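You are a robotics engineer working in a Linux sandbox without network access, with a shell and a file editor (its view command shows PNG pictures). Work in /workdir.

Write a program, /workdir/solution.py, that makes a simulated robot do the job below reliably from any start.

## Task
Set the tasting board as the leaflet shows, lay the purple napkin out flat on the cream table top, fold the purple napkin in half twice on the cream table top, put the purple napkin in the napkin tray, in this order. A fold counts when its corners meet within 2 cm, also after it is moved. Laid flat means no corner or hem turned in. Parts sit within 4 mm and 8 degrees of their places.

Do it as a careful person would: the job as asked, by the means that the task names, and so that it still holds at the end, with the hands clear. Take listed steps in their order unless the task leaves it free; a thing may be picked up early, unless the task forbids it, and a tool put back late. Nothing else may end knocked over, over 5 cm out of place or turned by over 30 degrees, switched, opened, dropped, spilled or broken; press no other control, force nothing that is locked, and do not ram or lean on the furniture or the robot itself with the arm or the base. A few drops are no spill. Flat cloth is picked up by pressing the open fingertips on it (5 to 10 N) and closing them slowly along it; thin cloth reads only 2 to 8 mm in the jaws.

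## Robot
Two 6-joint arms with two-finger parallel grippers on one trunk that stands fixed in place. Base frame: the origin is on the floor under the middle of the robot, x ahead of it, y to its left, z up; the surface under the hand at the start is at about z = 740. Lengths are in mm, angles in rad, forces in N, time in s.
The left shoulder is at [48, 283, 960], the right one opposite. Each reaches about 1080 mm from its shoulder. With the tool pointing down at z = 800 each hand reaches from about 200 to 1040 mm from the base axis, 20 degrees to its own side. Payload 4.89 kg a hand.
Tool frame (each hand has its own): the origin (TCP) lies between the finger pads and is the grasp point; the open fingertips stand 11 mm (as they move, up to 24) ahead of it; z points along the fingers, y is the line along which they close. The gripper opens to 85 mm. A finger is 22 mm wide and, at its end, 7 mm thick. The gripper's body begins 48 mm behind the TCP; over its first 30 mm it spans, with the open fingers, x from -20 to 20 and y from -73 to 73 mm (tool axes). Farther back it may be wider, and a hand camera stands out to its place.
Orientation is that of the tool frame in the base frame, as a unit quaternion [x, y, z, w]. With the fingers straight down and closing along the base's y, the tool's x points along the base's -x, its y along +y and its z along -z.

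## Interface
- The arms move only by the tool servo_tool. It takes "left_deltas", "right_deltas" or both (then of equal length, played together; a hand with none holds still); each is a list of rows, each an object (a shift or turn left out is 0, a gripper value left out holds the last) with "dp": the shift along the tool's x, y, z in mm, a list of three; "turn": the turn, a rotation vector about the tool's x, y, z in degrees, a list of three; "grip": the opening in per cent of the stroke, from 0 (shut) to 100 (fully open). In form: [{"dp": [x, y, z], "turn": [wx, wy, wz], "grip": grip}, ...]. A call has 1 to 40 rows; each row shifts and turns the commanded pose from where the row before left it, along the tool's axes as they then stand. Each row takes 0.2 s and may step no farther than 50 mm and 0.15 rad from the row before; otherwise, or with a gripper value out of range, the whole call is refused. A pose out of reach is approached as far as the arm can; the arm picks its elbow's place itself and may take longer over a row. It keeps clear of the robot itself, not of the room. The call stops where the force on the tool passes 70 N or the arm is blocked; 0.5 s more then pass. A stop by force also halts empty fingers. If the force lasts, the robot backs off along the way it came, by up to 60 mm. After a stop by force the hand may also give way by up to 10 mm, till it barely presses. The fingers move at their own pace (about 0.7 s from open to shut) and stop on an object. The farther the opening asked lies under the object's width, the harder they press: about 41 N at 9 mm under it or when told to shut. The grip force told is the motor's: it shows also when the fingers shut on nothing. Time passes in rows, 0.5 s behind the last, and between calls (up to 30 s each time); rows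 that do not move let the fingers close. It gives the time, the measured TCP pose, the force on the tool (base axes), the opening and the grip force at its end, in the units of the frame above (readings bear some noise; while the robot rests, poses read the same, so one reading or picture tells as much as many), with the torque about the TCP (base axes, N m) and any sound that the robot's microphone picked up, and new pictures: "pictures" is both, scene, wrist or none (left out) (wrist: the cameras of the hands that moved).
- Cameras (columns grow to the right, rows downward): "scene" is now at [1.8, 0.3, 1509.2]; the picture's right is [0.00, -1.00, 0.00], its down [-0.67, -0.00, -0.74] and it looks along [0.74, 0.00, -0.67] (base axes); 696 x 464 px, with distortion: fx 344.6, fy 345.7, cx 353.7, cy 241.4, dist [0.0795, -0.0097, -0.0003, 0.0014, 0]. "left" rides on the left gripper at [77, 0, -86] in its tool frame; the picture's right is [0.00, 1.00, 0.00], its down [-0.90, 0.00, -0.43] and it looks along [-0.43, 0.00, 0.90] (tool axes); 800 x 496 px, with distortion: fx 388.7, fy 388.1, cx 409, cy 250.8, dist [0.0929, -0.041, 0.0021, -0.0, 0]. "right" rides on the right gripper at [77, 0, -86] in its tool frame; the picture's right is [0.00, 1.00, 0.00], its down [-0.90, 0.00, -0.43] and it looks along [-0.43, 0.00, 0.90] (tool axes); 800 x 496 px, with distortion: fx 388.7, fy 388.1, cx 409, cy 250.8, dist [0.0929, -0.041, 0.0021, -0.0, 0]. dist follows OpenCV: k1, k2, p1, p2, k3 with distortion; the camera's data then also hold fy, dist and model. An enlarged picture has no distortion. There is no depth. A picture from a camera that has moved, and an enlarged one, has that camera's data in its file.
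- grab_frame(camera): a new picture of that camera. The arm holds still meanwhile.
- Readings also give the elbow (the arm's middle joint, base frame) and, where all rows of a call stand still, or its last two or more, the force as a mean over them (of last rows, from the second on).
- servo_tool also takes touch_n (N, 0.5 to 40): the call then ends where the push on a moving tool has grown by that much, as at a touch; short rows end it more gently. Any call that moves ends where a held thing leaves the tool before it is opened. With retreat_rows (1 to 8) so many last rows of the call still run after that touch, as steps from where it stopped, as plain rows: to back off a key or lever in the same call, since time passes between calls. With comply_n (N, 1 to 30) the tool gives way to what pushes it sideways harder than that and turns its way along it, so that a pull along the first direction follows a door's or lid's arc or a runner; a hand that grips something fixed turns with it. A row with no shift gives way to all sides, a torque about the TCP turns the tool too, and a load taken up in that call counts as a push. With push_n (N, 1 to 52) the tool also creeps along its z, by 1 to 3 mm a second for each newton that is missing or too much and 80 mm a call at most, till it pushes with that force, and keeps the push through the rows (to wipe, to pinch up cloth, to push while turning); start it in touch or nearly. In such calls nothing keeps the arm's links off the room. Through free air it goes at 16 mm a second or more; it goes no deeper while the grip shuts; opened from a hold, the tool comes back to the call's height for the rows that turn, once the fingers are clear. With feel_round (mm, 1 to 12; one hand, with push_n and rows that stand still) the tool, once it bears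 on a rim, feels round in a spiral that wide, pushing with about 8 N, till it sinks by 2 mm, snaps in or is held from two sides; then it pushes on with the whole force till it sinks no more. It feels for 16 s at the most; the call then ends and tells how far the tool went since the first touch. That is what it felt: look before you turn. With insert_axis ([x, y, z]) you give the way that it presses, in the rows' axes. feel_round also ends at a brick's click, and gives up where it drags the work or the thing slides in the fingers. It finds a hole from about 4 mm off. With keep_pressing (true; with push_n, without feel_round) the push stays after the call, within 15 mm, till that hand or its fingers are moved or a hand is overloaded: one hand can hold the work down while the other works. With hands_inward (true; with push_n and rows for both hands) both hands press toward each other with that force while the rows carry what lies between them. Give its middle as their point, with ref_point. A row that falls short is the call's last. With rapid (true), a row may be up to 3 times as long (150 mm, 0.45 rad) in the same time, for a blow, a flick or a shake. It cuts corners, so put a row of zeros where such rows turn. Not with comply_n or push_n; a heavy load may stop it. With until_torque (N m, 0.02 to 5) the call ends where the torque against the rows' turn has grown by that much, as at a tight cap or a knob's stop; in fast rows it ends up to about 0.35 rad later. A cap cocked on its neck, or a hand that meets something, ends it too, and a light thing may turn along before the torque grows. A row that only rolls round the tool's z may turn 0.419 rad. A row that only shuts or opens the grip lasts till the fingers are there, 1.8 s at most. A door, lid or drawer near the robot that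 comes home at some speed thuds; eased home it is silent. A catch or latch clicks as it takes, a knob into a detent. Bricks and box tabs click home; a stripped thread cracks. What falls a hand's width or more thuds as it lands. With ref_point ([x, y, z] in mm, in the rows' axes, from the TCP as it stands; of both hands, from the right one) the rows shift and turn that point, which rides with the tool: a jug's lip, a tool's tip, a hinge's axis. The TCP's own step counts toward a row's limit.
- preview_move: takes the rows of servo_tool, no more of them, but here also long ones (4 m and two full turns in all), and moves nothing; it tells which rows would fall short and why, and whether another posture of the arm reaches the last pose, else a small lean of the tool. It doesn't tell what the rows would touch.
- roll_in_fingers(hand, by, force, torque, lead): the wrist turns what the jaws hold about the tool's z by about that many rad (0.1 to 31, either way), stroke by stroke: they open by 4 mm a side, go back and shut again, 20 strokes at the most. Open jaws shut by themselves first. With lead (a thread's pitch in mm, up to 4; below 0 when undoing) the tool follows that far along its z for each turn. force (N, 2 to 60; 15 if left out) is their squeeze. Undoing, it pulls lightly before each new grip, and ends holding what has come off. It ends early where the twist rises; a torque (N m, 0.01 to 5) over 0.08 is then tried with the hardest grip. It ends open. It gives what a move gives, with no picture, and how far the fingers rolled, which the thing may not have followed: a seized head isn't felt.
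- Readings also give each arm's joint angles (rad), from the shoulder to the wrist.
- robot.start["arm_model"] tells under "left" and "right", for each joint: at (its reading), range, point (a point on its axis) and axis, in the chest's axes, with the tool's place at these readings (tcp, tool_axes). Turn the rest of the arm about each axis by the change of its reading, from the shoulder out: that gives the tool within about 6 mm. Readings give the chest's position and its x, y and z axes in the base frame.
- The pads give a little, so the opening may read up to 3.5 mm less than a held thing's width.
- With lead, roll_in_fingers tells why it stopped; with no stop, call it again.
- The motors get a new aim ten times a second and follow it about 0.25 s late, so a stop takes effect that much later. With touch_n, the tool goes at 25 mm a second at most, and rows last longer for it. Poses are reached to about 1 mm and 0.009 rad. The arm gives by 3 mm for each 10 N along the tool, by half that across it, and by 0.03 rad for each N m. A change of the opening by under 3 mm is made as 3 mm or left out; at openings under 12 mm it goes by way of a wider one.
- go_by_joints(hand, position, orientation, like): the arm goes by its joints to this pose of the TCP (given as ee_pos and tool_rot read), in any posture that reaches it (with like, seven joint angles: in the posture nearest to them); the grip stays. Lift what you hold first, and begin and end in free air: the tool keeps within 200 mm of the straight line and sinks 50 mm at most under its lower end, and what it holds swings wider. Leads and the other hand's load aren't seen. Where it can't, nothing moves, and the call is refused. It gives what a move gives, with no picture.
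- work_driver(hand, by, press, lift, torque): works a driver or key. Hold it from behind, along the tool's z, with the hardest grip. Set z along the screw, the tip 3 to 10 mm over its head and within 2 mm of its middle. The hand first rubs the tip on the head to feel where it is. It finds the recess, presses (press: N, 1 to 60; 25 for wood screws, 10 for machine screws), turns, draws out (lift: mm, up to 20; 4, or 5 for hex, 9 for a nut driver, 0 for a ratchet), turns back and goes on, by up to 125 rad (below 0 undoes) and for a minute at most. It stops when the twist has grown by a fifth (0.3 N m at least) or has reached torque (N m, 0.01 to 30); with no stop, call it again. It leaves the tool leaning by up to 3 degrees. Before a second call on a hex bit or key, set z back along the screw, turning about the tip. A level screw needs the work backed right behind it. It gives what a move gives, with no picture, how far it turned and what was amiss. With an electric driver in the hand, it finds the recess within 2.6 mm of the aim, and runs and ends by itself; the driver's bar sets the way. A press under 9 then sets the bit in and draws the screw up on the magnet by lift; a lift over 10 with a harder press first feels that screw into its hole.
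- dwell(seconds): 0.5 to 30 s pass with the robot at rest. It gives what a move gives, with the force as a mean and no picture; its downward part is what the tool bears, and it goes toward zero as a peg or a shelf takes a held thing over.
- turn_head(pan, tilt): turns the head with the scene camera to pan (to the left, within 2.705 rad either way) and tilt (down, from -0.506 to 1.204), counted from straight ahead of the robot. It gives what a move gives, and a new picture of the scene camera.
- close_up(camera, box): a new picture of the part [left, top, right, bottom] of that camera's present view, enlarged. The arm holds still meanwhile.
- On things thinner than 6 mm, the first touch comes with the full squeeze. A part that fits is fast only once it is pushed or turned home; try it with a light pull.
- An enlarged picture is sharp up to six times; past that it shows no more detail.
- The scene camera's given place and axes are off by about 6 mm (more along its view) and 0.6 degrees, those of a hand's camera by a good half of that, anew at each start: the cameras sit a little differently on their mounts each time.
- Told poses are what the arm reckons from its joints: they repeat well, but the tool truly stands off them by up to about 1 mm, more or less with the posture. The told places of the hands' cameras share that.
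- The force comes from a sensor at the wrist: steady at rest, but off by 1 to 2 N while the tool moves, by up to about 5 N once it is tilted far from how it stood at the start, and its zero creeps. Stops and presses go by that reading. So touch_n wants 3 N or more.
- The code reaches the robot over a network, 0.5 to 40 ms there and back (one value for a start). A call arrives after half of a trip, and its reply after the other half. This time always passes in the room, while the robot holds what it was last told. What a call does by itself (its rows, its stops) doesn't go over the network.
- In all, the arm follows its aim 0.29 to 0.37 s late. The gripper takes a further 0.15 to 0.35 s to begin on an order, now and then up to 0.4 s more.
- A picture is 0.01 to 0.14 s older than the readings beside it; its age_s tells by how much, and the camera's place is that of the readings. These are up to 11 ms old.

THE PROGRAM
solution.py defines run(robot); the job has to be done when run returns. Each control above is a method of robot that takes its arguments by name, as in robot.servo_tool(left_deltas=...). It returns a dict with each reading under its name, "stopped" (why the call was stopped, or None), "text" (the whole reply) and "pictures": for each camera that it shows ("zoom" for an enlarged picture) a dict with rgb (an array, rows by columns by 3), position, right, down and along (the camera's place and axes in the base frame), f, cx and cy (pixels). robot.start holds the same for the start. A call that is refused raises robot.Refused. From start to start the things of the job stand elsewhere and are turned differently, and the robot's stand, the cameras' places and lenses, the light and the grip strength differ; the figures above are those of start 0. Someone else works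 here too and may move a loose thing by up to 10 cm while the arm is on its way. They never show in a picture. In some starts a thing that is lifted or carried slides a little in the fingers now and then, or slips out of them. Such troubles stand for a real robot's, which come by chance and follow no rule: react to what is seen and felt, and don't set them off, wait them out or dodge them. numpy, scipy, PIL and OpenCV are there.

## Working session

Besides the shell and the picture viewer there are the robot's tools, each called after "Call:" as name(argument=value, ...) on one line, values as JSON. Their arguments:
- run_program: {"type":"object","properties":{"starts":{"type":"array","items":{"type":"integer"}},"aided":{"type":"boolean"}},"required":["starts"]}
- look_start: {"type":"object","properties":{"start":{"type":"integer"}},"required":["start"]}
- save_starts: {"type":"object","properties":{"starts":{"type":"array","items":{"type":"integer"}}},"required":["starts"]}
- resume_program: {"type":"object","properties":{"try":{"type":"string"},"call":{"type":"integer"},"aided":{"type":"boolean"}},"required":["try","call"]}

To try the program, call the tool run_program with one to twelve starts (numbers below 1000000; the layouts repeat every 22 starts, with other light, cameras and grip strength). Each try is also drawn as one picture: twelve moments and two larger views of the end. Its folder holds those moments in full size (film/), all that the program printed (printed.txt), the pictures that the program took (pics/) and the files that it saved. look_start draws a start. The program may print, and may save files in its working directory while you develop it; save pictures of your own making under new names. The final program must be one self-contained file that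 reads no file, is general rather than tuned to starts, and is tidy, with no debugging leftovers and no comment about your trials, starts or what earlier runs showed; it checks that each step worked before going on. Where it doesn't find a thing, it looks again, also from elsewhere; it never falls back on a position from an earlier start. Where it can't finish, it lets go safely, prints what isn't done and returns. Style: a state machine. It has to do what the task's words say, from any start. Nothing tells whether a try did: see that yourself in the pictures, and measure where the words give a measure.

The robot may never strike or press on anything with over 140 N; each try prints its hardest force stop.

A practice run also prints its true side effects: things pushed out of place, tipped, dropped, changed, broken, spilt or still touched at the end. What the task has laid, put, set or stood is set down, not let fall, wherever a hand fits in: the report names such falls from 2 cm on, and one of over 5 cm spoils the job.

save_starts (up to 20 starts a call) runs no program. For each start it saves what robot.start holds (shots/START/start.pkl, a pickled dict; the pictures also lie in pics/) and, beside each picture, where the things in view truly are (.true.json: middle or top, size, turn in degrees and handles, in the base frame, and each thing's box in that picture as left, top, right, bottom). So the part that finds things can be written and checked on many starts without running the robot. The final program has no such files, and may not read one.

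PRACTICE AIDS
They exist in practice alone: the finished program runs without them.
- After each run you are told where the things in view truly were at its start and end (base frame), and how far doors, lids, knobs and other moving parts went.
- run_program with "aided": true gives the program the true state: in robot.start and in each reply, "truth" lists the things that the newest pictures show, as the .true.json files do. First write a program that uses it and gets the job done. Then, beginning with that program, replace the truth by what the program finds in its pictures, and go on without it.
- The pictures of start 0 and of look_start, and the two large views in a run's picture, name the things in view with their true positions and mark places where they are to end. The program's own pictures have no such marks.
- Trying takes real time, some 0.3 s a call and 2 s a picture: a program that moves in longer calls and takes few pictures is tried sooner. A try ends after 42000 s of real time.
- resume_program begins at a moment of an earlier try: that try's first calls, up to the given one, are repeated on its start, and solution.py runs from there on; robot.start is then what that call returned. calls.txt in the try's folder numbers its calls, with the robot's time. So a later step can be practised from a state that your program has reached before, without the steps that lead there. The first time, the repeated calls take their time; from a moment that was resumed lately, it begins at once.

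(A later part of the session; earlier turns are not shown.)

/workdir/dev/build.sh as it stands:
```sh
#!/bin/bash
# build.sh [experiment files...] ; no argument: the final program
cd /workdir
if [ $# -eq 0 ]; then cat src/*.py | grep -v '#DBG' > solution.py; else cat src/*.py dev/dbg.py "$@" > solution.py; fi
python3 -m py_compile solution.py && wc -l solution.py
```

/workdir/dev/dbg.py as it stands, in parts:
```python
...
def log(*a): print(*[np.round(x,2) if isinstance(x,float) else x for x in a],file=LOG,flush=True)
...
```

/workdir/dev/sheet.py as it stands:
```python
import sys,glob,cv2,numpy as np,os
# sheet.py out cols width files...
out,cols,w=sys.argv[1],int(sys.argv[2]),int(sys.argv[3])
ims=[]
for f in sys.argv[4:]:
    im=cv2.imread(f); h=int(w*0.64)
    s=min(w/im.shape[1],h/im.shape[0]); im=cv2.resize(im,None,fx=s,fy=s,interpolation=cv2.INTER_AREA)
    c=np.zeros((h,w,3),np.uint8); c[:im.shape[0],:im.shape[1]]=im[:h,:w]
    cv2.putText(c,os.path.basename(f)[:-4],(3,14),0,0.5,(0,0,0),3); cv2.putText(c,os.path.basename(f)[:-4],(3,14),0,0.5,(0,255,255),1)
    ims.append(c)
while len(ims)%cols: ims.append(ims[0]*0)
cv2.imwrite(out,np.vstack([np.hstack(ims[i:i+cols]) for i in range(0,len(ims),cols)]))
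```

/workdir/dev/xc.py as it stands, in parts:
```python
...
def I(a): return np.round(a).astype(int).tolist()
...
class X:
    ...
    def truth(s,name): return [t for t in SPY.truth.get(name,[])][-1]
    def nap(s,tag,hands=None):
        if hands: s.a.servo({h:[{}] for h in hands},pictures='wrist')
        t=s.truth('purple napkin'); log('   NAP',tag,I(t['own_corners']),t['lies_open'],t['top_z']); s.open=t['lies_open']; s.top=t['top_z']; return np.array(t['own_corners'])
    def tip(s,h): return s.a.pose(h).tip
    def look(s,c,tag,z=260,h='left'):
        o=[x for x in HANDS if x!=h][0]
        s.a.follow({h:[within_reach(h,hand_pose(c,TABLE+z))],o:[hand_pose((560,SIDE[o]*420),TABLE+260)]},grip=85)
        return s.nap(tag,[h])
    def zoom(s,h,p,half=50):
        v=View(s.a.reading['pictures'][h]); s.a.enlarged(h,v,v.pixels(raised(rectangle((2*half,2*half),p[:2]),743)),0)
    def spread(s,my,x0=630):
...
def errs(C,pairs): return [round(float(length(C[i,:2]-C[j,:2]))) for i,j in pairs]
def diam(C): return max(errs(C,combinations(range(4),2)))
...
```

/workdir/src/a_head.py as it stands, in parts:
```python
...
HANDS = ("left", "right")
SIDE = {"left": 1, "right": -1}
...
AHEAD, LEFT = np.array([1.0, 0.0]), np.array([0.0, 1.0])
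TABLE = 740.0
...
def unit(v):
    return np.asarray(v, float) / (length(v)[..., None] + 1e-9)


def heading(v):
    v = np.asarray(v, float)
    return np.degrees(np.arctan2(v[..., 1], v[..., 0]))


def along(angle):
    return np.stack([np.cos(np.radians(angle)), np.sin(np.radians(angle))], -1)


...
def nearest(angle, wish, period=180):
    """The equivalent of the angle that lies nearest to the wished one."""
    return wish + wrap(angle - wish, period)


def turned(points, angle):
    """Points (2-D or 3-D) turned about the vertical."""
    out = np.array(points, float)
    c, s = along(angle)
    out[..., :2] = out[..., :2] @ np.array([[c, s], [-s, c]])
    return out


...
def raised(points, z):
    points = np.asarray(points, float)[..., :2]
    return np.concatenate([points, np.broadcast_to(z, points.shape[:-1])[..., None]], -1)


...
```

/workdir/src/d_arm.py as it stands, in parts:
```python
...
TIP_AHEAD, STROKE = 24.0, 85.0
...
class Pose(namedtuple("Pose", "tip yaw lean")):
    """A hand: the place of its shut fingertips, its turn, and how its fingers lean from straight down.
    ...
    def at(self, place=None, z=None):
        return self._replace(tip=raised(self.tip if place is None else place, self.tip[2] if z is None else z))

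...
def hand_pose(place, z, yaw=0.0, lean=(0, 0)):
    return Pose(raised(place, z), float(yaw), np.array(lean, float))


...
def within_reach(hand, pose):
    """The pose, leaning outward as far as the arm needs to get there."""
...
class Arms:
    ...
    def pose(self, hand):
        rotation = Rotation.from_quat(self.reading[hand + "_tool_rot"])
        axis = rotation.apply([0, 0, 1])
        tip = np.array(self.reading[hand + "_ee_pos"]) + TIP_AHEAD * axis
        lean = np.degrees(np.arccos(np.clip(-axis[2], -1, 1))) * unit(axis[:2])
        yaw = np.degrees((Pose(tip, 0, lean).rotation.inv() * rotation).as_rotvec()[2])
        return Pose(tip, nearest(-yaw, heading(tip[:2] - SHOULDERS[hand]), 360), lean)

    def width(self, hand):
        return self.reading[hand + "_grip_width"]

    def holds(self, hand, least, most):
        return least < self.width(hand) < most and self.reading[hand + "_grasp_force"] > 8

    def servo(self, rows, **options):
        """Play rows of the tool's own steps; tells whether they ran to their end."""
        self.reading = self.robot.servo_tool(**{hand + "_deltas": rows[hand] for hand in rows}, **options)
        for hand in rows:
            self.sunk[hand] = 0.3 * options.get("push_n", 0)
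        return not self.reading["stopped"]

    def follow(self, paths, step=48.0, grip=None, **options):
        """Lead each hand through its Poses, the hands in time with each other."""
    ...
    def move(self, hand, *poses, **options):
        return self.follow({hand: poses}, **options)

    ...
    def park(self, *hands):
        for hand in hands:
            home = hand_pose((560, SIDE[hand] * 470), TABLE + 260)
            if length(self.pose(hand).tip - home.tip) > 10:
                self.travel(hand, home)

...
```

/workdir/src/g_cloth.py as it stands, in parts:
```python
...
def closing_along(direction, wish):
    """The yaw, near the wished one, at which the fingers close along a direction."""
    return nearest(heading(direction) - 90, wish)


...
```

View /workdir/pics/a.png

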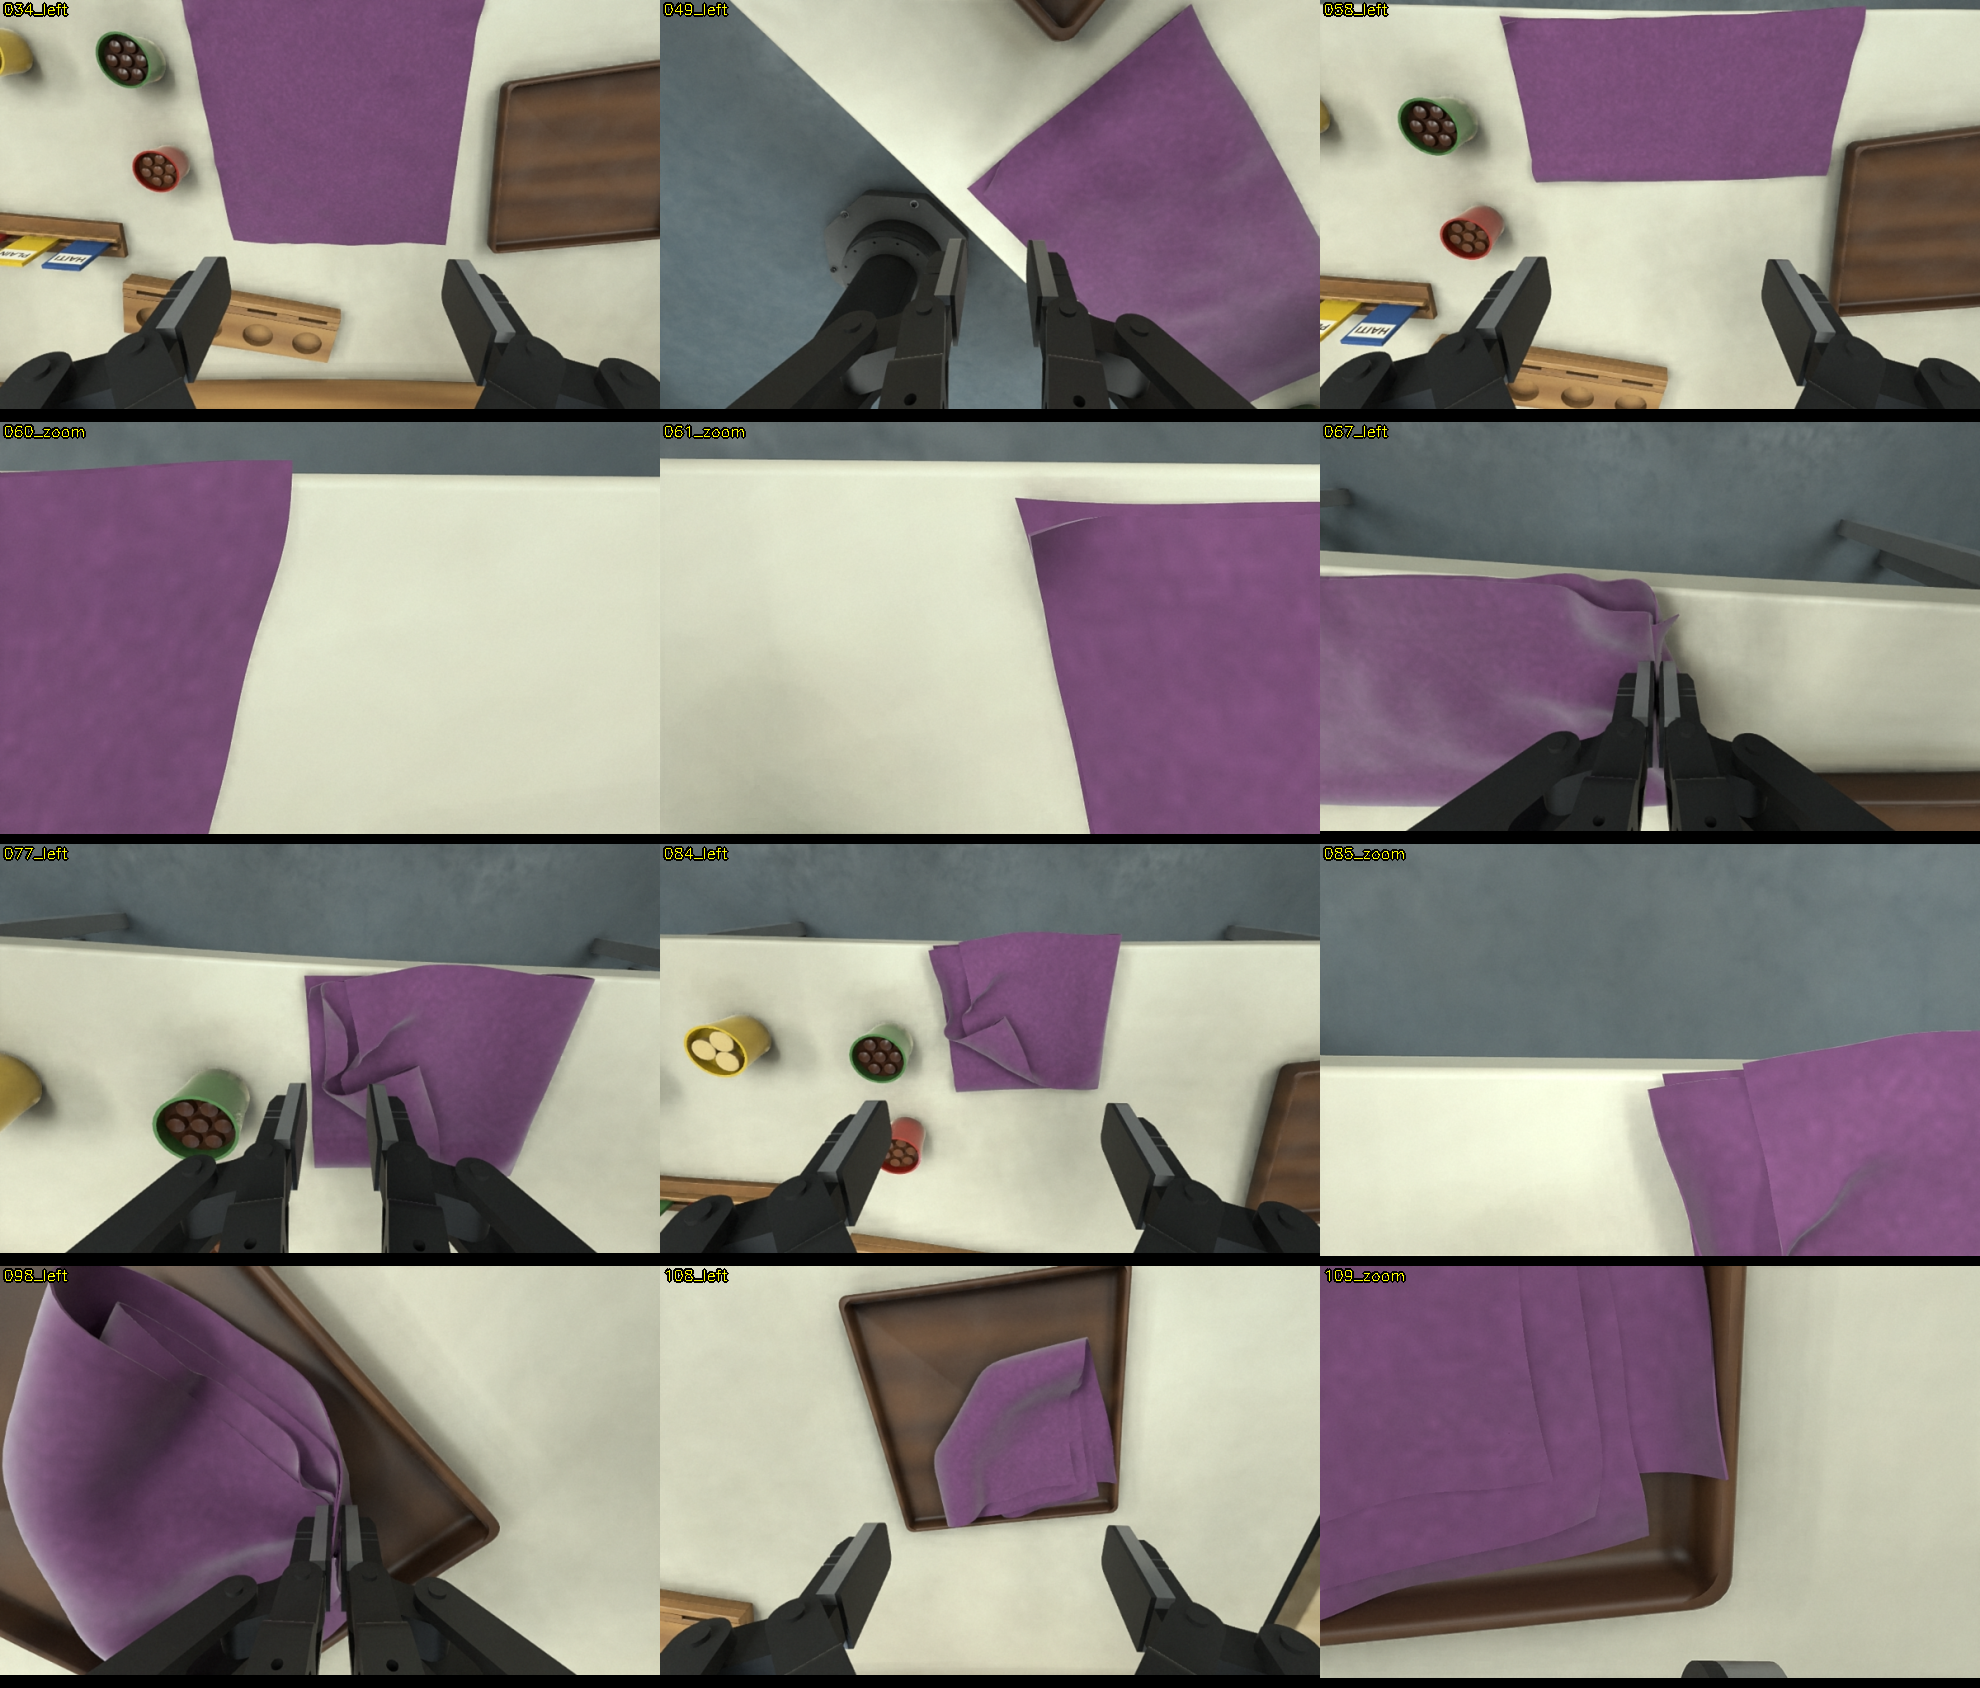

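```bash
cd /workdir; tail -12 runs/020_start39/log.txt | cut -c1-200; tail -8 runs/020_start83/log.txt | cut -c1-200; grep -A14 "NAP turned" runs/020_start17/log.txt | cut -c1-260; for s in 17 39 61 83 105 127 149 171 193 215; do tail -1 runs/020_start$s/log.txt; done; cat dev/dbg.py; python3 dev/sheet.py pics/a.png 3 600 runs/020_start39/pics/025_left.png runs/020_start39/pics/034_left.png runs/020_start83/pics/034_left.png
```

```text
 #17 t41.7 w392 l[618.7, 193.5, 764.5] F[0.7, -0.1, 3.8] w34.4 g1 r[618.1, -101.6, 764.1] F[0.6, 0.7, 1.6] w34.8 g1 push_n 
 #18 t43.3 w401 l[618.4, 193.5, 833.4] F[0.5, 0.3, -0.5] w34.0 g0 r[617.5, -101.6, 834.9] F[0.2, 0.3, -0.2] w34.4 g0 
 #19 t44.1 w406 l[618.6, 193.4, 833.6] F[0.3, 0.0, -0.4] w34.0 g0 r[617.4, -101.6, 834.6] F[0.1, 0.2, -0.1] w34.4 g0 pictures 
   NAP released [[888, 194, 741], [876, -94, 741], [598, -99, 750], [620, 185, 741]] 0.96 754.0
 #20 t45.6 w411 l[618.6, 193.4, 833.6] F[0.2, 0.2, -0.1] w0.0 g24 r[617.4, -101.6, 834.6] F[0.0, 0.3, 0.0] w0.0 g24 
 #21 t47.0 w416 l[654.1, 147.8, 773.9] F[0.1, 0.6, 0.2] w0.0 g24 r[633.6, -63.2, 774.3] F[0.1, 0.4, 0.4] w0.0 g24 
 #22 t49.6 w442 l[636.0, 167.8, 761.1] F[0.4, -0.3, 7.4] w55.6 g1 r[615.2, -82.4, 761.2] F[-0.3, 0.8, 5.6] w55.2 g1 push_n 
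 #23 t51.3 w457 l[635.0, 168.1, 832.4] F[0.0, 0.6, -0.4] w54.8 g0 r[614.5, -82.6, 832.8] F[0.2, 0.4, 0.2] w54.8 g0 
 #24 t55.5 w477 l[731.2, 54.6, 1023.4] F[0.4, 0.4, -0.3] w85.2 g0 r[559.3, -419.1, 1024.8] F[0.1, 0.4, 0.1] w85.2 g0 
 #25 t56.3 w480 l[731.2, 54.6, 1023.5] F[0.4, 0.1, -0.1] w85.2 g0 pictures 
   NAP flat [[835, 225, 741], [844, -65, 741], [555, -31, 744], [629, 94, 741]] 0.74 800.0
END 480.49
 #20 t45.4 w357 l[619.5, 194.6, 833.1] F[0.0, -0.1, 0.1] w0.0 g22 r[619.0, -102.3, 832.8] F[-0.8, 0.0, -0.8] w0.0 g22 
 #21 t46.8 w361 l[653.4, 149.9, 774.0] F[0.1, 0.1, 0.1] w0.0 g22 r[638.4, -63.7, 773.7] F[-0.8, 0.0, -0.2] w0.0 g22 
 #22 t49.5 w384 l[634.9, 170.0, 761.9] F[0.3, -1.1, 6.0] w55.2 g0 r[619.5, -84.0, 761.6] F[0.3, -0.5, 5.1] w56.1 g1 push_n 
 #23 t51.1 w402 l[634.5, 170.4, 832.7] F[-0.3, 0.7, -0.7] w54.2 g0 r[619.6, -84.2, 832.8] F[-1.1, -0.5, -1.5] w55.5 g0 
 #24 t55.4 w423 l[730.7, 54.9, 1023.8] F[-0.1, -0.1, -0.4] w85.2 g0 r[560.4, -420.1, 1024.0] F[-0.2, -0.1, -0.7] w85.2 g0 
 #25 t56.2 w427 l[730.7, 55.2, 1023.9] F[-0.4, -0.1, 0.0] w85.2 g0 pictures 
   NAP flat [[827, 233, 741], [850, -56, 741], [561, -31, 742], [644, 96, 760]] 0.72 784.0
END 427.17
   NAP turned [[804, 211, 744], [579, 37, 761], [564, 40, 744], [802, 211, 741]] 0.51 761.0
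 #53 t106.9 w784 l[729.6, 45.2, 1023.6] F[-0.2, 0.6, -0.2] w40.5 g0 r[560.3, -420.4, 1024.6] F[-0.6, 0.4, -0.3] w40.0 g0 
 #54 t111.0 w792 l[796.1, 192.0, 835.7] F[0.2, 0.0, 0.3] w40.5 g0 r[839.2, 51.1, 842.8] F[-0.3, -0.6, 0.4] w40.0 g0  right hand out of reach, approached as far as the arm can: row 16 (row 16: joint 3 at its end (1 is at the shoulder); short by 27.0 mm and 0
 #55 t113.7 w799 l[793.4, 171.4, 809.6] F[0.1, 0.2, 0.4] w0.0 g19 r[823.1, 37.9, 817.4] F[-0.2, 0.7, 0.1] w0.0 g18 push_n 
 #56 t115.7 w803 l[793.2, 171.2, 789.9] F[0.1, 0.2, -0.1] w0.0 g18 r[823.1, 38.6, 790.5] F[0.5, 0.6, 0.3] w0.0 g19 
 #57 t116.6 w809 l[793.2, 171.2, 789.7] F[0.1, 0.2, 0.0] w0.0 g18 r[823.0, 38.6, 790.5] F[-0.1, 0.7, -0.1] w0.0 g19 pictures 
   NAP p2 [[804, 211, 744], [579, 37, 761], [564, 40, 744], [802, 211, 741]] 0.51 761.0
P2 [0.0, 0.0] [[11, 41, -22], [9, 41, -25]]
 #58 t117.7 w812 l[792.8, 171.2, 770.7] F[-0.2, -0.2, 0.4] w0.0 g18 r[823.0, 38.6, 769.7] F[-0.9, 0.7, 0.7] w0.0 g18 
 #59 t119.4 w826 l[795.5, 187.5, 770.4] F[-0.2, 0.2, -0.1] w34.0 g0 r[836.0, 48.9, 769.2] F[-1.4, -0.2, 0.3] w34.0 g0 
 #60 t120.8 w832 l[795.1, 187.6, 833.4] F[-0.1, 0.3, 0.0] w34.0 g0 r[836.8, 49.2, 834.1] F[-0.8, -0.5, 0.1] w34.0 g0 
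 #61 t121.7 w838 l[795.1, 187.5, 833.7] F[-0.2, 0.1, -0.3] w34.0 g0 r[836.8, 49.1, 834.0] F[-0.7, -0.6, 0.3] w34.0 g0 pictures 
   NAP again [[804, 211, 744], [579, 37, 761], [564, 40, 744], [802, 211, 741]] 0.51 761.0
 #62 t123.0 w843 l[795.1, 187.5, 833.7] F[-0.2, -0.3, -0.4] w40.0 g0 r[836.8, 49.1, 834.0] F[-0.3, -0.4, 0.0] w40.0 g0 
 #63 t123.9 w847 l[797.7, 193.5, 829.0] F[-0.4, 0.4, 0.0] w40.0 g0 r[839.5, 54.9, 833.1] F[-0.4, 0.7, 0.5] w40.0 g0  right hand out of reach, approached as far as the arm can: row 1 (row 1: joint 3 at its end (1 is at the shoulder); short by 25.0 mm and 0.0
END 985.35
END 480.49
END 964.23
END 427.17
END 1121.4
END 1148.84
END 1686.96
END 1333.43
END 1467.47
END 1464.1


# ---- debugging harness (not part of the final program)
import time, pickle, traceback
np.set_printoptions(precision=1, suppress=True, linewidth=200)
LOG=open('log.txt','w'); T0=time.time()
def log(*a): print(*[np.round(x,2) if isinstance(x,float) else x for x in a],file=LOG,flush=True)
class Spy:
    def __init__(s,robot):
        s.r=robot; s.start=robot.start; s.Refused=robot.Refused; s.n=0; s.rec=[]; s.truth={}; s.note('start',{},robot.start)
    def note(s,name,kw,L):
        T=L.get('truth') or []
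        if T:
            s.now=T
            for nm in set(t['name'] for t in T):
                new=[t for t in T if t['name']==nm]
                s.truth[nm]=new
        if L.get('pictures'): s.rec.append(dict(n=s.n,cams=list(L['pictures']),**{k:v for k,v in L.items() if k not in('pictures','text','arm_model')}))
        if name in('servo_tool','dwell'):
            hs=[h for h in HANDS if h+'_deltas' in kw] or HANDS
            log(' #%d t%.1f w%.0f'%(s.n,L['time_s'],time.time()-T0),*['%s%s F%s w%.1f g%.0f'%(h[0],L[h+'_ee_pos'],L[h+'_force'],L[h+'_grip_width'],L[h+'_grasp_force']) for h in hs],*[k for k in kw if 'deltas' not in k],(L['stopped'] or '')[:70],*[l[:140] for l in L['text'].split('\n') if any(w in l for w in('reach','clear of','short','sound','thud','click'))])
        elif name!='start': log(' #%d'%s.n,name,kw.get('camera',''))
    def __getattr__(s,name):
        f=getattr(s.r,name)
        def g(**kw):
            s.n+=1; L=f(**kw)
            s.note(name,kw,L)
            return L
        return g
_Arms=Arms
class Arms(_Arms):
    def __init__(s,robot):
        global SPY
        SPY=Spy(robot); _Arms.__init__(s,SPY)
def tr(name,key='centre'): return [t for t in SPY.truth.get(name,[]) if key in t]
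def trpose(t): return np.array([*t['centre'][:2],t['yaw']],float)
def debug_start(job,state): return state
def debug_end(job):
    pickle.dump(SPY.rec,open('rec.pkl','wb')); log('END',time.time()-T0)
_run=run
def run(robot):
    try: _run(robot)
    except Exception:
        log(traceback.format_exc()); print(traceback.format_exc()[-600:]); debug_end(None)
```

View /workdir/pics/a.png

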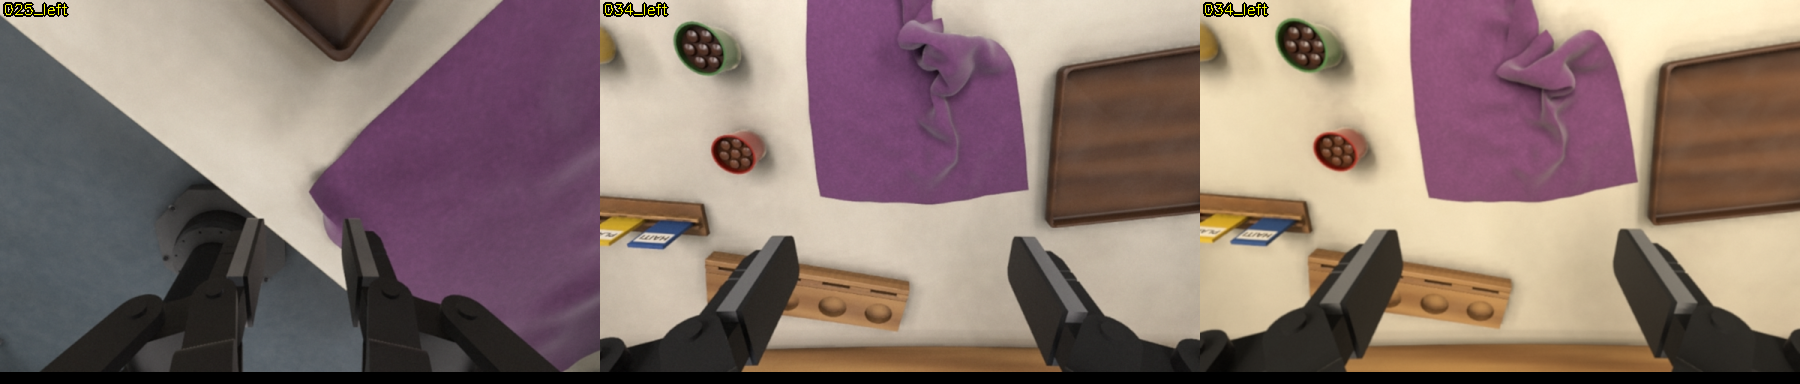

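```bash
cd /workdir; ls runs/020_start17/pics | grep png | tr '\n' ' '; grep -B7 "NAP turned" runs/020_start17/log.txt | cut -c1-200; grep "NAP fold1 \[" runs/020_start*/log.txt | cut -c1-160; python3 dev/sheet.py pics/a.png 3 600 runs/020_start17/pics/058_left.png runs/020_start17/pics/06[4-9]_left.png runs/020_start61/pics/06[4-9]_left.png; ls runs/020_start17/film
```

```text
000_left.png 000_right.png 000_scene.png 006_right.png 013_left.png 022_left.png 022_right.png 025_left.png 025_right.png 034_left.png 040_left.png 040_right.png 043_left.png 043_right.png 045_left.png 045_right.png 049_left.png 049_right.png 055_left.png 055_right.png 058_left.png 059_zoom.png 060_zoom.png 067_left.png 074_left.png 074_right.png 079_left.png 079_right.png 085_left.png 085_right.png 090_left.png 090_right.png 096_left.png 096_right.png 100_left.png 100_right.png  #46 close_up left
 #47 t93.7 w726 l[679.8, 46.0, 964.1] F[0.3, 0.5, -0.2] w70.4 g0 
 #48 t95.3 w731 l[659.4, 42.8, 779.7] F[0.3, 0.4, 0.2] w70.4 g0 
 #49 t99.8 w764 l[749.5, 43.6, 757.6] F[-1.8, 0.4, 6.5] w71.3 g2 push_n 
 #50 t101.5 w772 l[748.6, 43.7, 833.2] F[-0.5, 0.1, -0.4] w70.4 g0 
 #51 t104.5 w778 l[729.6, 45.2, 1023.7] F[-0.1, 0.2, -0.2] w85.3 g0 r[560.3, -420.4, 1024.6] F[-0.5, 0.6, 0.0] w85.3 g0 
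 #52 t105.4 w781 l[729.6, 45.2, 1023.6] F[-0.1, 0.4, -0.2] w85.3 g0 pictures 
   NAP turned [[804, 211, 744], [579, 37, 761], [564, 40, 744], [802, 211, 741]] 0.51 761.0
runs/020_start105/log.txt:   NAP fold1 [[564, 187, 741], [574, -95, 751], [585, -97, 742], [599, 195, 741]] 0.53 756.0
runs/020_start127/log.txt:   NAP fold1 [[577, 182, 741], [575, -111, 754], [562, -111, 745], [579, 183, 741]] 0.5 754.0
runs/020_start149/log.txt:   NAP fold1 [[609, 169, 745], [580, -106, 751], [574, -106, 745], [616, 183, 741]] 0.5 755.0
runs/020_start17/log.txt:   NAP fold1 [[598, 192, 744], [594, -95, 761], [583, -105, 744], [597, 190, 741]] 0.51 761.0
runs/020_start171/log.txt:   NAP fold1 [[568, 212, 742], [583, -81, 754], [577, -86, 744], [568, 211, 740]] 0.5 754.0
runs/020_start193/log.txt:   NAP fold1 [[593, 206, 743], [592, -75, 753], [589, -88, 744], [592, 205, 741]] 0.5 753.0
runs/020_start215/log.txt:   NAP fold1 [[554, 151, 719], [555, -127, 743], [556, -117, 733], [592, 175, 741]] 0.51 757.0
runs/020_start61/log.txt:   NAP fold1 [[556, 220, 735], [572, -67, 753], [568, -79, 746], [557, 213, 720]] 0.5 753.0
00_0s.png
01_13s.png
02_27s.png
03_39s.png
04_50s.png
05_62s.png
06_77s.png
07_91s.png
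08_105s.png
09_118s.png
10_134s.png
11_147s.png
```

View /workdir/pics/a.png

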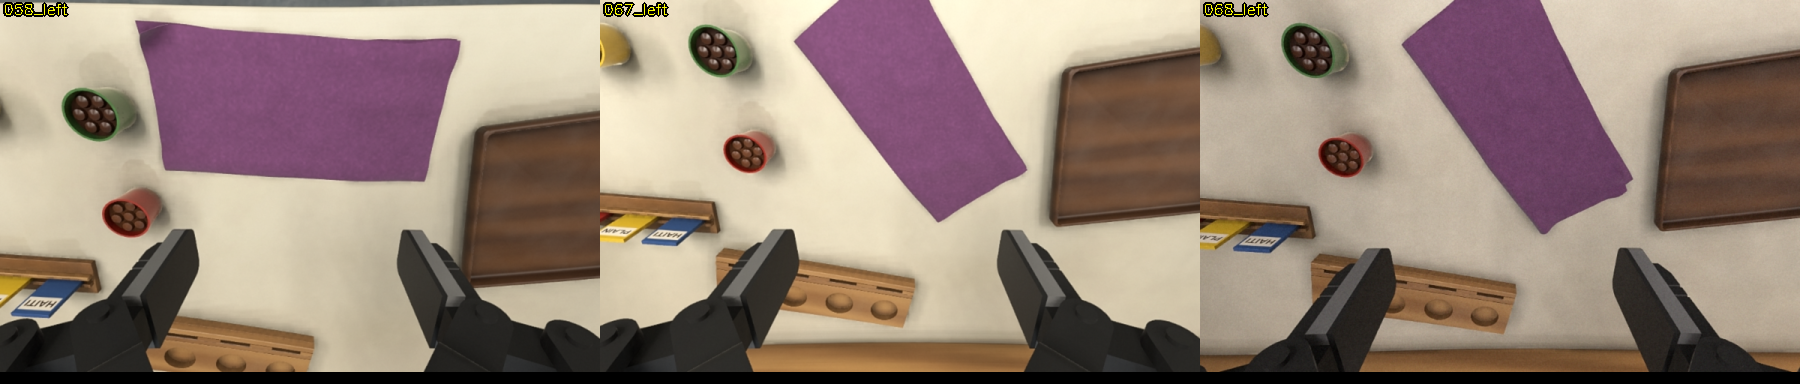

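```bash
cd /workdir; cat > dev/x3.py <<'EOF'
EDGE=570.
def shove2(a,holds,centre,shift,turn,push=9,opening=70,z=9):
    a.servo({h:[{'grip':100*opening/STROKE}] for h in holds})
    tipback=24-(10.5+57*(np.sqrt(1-((opening/2-5)/57)**2)-.755))
    P={h:p.at(z=TABLE+z-tipback) for h,p in holds.items()}
    a.follow({h:[a.pose(h).at(z=max(a.pose(h).tip[2],TABLE+70)),p.at(z=TABLE+70),p] for h,p in P.items()})
    a.servo({h:[{}]*4 for h in P},push_n=push)
    P={h:a.pose(h) for h in P}
    for h in P: a.sunk[h]=0
    n=int(abs(turn)/10)+1
    a.follow({h:[p._replace(tip=raised(centre+shift*u+turned(p.tip[:2]-centre,turn*u),p.tip[2]),yaw=p.yaw+turn*u) for u in list(np.arange(1,n+1)/n)+[1]] for h,p in P.items()},step=12,push_n=push)
    a.follow({h:[a.pose(h).at(z=TABLE+z) for z in(14,70)] for h in P},step=20)
def scoop(a,ys,th,back,top=746,x=566):
    c=np.array([np.cos(np.radians(th)),0,np.sin(np.radians(th))])
    def P(h,x,z,w): return Pose(np.array([x,ys[h],z])+c*w/2,-SIDE[h]*90.,np.array([th,0.]))
    w0=top-708
    a.follow({h:[a.pose(h).at(z=max(a.pose(h).tip[2],860)),P(h,560,850,w0),P(h,500,770,w0),P(h,520,708,w0),P(h,x-12,708,w0)] for h in ys},grip=w0)
    a.follow({h:[P(h,x,708,w0)] for h in ys},step=6)
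    w1=max(14,top-736)
    for xx,z,w in[(x,720,w0*.7+w1*.3),(x-back*.6,730,w0*.3+w1*.7),(x-back,738,w1),(x+1,739,w1)]:
        a.follow({h:[P(h,xx,z,w)] for h in ys},step=5,grip=w)
    a.follow({h:[P(h,x+1,744,0)]*5 for h in ys},grip=0)
def overfold(x,pairs,th0,th1,z1,sweep,tag):
    a=x.a; P0={h:a.pose(h) for h in pairs}; C=x.nap(tag+' held',list(pairs))
    for way in([(.05,.2),(.25,.8),(.45,1),(.62,.85),(.74,.62)],[(.88,.3),(.97,.1),(1,0)]):
        path={}
        for h,ends in pairs.items():
            p=a.pose(h); T=np.mean([C[bot,:2]-[-(C[top]-p.tip)@p.axis,(C[top]-p.tip)[1]] for top,bot in ends],0)+[1,0]; D=T[0]-P0[h].tip[0]
            log('DEPTH',h,[I([-(C[top]-p.tip)@p.axis,(C[top]-p.tip)[1]]) for top,bot in ends])
            path[h]=[within_reach(h,hand_pose(P0[h].tip[:2]+(T-P0[h].tip[:2])*u,z1+v*.45*D,P0[h].yaw,(th0+(th1-th0)*min(1,u/.74),0))) for u,v in way]
        a.follow(path,step=16); C=x.nap(tag+' over',list(pairs))
    letgo(a,list(pairs),AHEAD,sweep)
def letgo(a,hands,d,sweep):
    P={h:a.pose(h) for h in hands}
    a.follow({h:[p.at(p.tip[:2]+d*8,p.tip[2]+2)]*4 for h,p in P.items()},grip=22)
    a.follow({h:[p.at(p.tip[:2]+d*(8+sweep),p.tip[2]+3),p.at(p.tip[:2]+d*(22+sweep),p.tip[2]+30),p.at(p.tip[:2]+d*(22+sweep),TABLE+80)] for h,p in P.items()},step=10)
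def experiment(robot):
    keys='th s back th1 sweep turn f2 st'.split()
    T=[dict(zip(keys,r)) for r in [(80,24,8,-15,0,2,2,'hang'),(80,24,0,0,25,2,2,'drag'),(80,19,5,-15,25,1,1,'hang'),(65,19,0,-15,0,2,1,'drag'),(80,30,10,-15,0,1,2,'hang'),(65,24,8,0,25,2,2,'drag'),(88,24,8,-15,25,2,1,'hang'),(88,30,10,0,0,1,2,'drag'),(80,19,0,0,0,2,2,'hang'),(80,27,8,-15,25,2,1,'drag')]]
    x=X(robot,T); a,f,V=x.a,x.f,x.V; my=45
    if not x.spread(my): return
    C=x.nap('released',HANDS); print('flat',errs(C,((1,2),(2,3),(3,0))),x.open,end=' ')
    if x.open<.88: return
    def frame(C,far,near,half):
        d=unit((C[far].sum(0)-C[near].sum(0))[:2]); return C[far,:2].mean(0)-d*145+turned(d,90)*half,d
    for k in range(2):
        c,d=frame(C,[0,1],[2,3],0); u=turned(d,90); sh=np.array([EDGE-V['s']+145,my])-c; tn=-heading(d)
        if k and abs(sh[0])<3 and abs(tn)<1.5: break
        shove2(a,{h:hand_pose(c-d*55+SIDE[h]*u*90,0,-SIDE[h]*0+heading(d)) for h in HANDS},c,sh,tn); C=x.nap('slid',HANDS)
    scoop(a,{'left':C[3,1]-16,'right':C[2,1]+16},V['th'],V['back']); print('w',[a.width(h) for h in HANDS],end=' ')
    overfold(x,{'left':[(3,0)],'right':[(2,1)]},V['th'],V['th1'],TABLE+6,V['sweep'],'f1')
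    C=x.look((790,my),'fold1',220); print('f1',I(C[3]-C[0]),I(C[2]-C[1]),x.top,end=' '); x.zoom('left',C[0]); x.zoom('left',C[1])
    if max(errs(C,((0,3),(1,2))))>45: return
    for k in range(5):
        c,d=frame(C,[0,3],[1,2],70); sh=np.array([EDGE-V['s']+145,my])-c; tn=-heading(d); log('POSE',I(sh),tn)
        if abs(sh[0])<3 and abs(tn)<3: break
        if abs(tn)>15: sh=sh+[40,0]
        if V['turn']==2 and abs(tn)>15: shove2(a,{'left':hand_pose(c+d*100,0,heading(d)-180),'right':hand_pose(c-d*100,0,heading(d))},c,sh,tn)
        else:
            a.park('right'); shove2(a,{'left':hand_pose(c,0,closing_along(d,-tn/2-45))},c,sh,tn,12,80)
        C=x.look((760,my),'turned')
    print('tn',k,I(C[3]-C[0]),I(C[2]-C[1]),end=' '); y=C[1:3,1].mean()
    ys={'right':y+13,'left':y+128} if V['f2']==2 else {'left':y+65}
    scoop(a,ys,V['th'],V['back'],750); print('w',[a.width(h) for h in ys],end=' ')
    if V['f2']==2:
        C=x.nap('',HANDS); off=a.pose('left').tip-a.pose('right').tip; nap=x.nap
        def nap2(tag,hands=None):
            C=nap(tag,hands); off=a.pose('left').tip-a.pose('right').tip; d=unit((C[[0,3]].mean(0)-C0)[:2]); return np.vstack([C,C[1:3].mean(0)+off,C[[0,3]].mean(0)+raised(turned(d,90)*115,0)])
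        C0=C[1:3].mean(0); x.nap=nap2; overfold(x,{'right':[(2,3),(1,0)],'left':[(4,5)]},V['th'],V['th1'],TABLE+10,V['sweep'],'f2'); x.nap=nap
    else: overfold(x,{'left':[(2,3),(1,0)]},V['th'],V['th1'],TABLE+10,V['sweep'],'f2')
    C=x.look((790,my),'fold2',180); print('f2',I(C-C.mean(0)),diam(C),x.top,end=' '); x.zoom('left',C.mean(0))
    if diam(C)>45: return
    c=C[:,:2].mean(0)+[-69,70]; sh=np.array([EDGE-28+69,my+40])-c
    shove2(a,{'left':hand_pose(c,0,0)},c,sh,0,9,70,16); C=x.look((720,my),'slid',180); print('sl',diam(C),end=' ')
    h='left'; scoop(a,{h:C[:,1].mean()+65},V['th'],0,765); C=x.nap('p4',[h]); print('w',a.width(h),end=' ')
    tc=np.array(x.truth('napkin tray')['centre' if 'centre' in x.truth('napkin tray') else 'top'][:2]); e=nearest(x.truth('napkin tray')['yaw'],180,90); d=along(e); y=-90+e-180
    P=lambda s,z,th:within_reach(h,hand_pose(tc+d*s,z,y,-d*th)); p=a.pose(h)
    a.move(h,hand_pose(p.tip[:2]+[25,0],790,-90,(55,0)),hand_pose(p.tip[:2]+[90,0],900,-90,(20,0)),hand_pose(p.tip[:2]+[100,0],930,-90,(10,0)),step=16)
    if V['st']=='hang': a.move(h,P(-85,930,10),step=16); SPY.dwell(seconds=1); x.nap('hung',[h]); way=[(-85,885,10),(-60,850,20),(25,775,30),(50,754,30)]
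    else: a.move(h,P(-190,930,10),step=16); x.nap('hung',[h]); way=[(-170,870,15),(-90,800,25),(0,775,30),(50,754,30)]
    a.move(h,*[P(*w) for w in way],step=14); x.nap('stow held',[h]); letgo(a,[h],d,10)
    C=x.look(tc+[30,0],'stow',190); print('st',I(C-C.mean(0)),diam(C),I((C.mean(0)[:2]-tc)@np.array([d,turned(d,90)]).T)); x.zoom('left',C.mean(0))
EOF
dev/build.sh dev/xc.py dev/x3.py
```

```text
1394 solution.py
```

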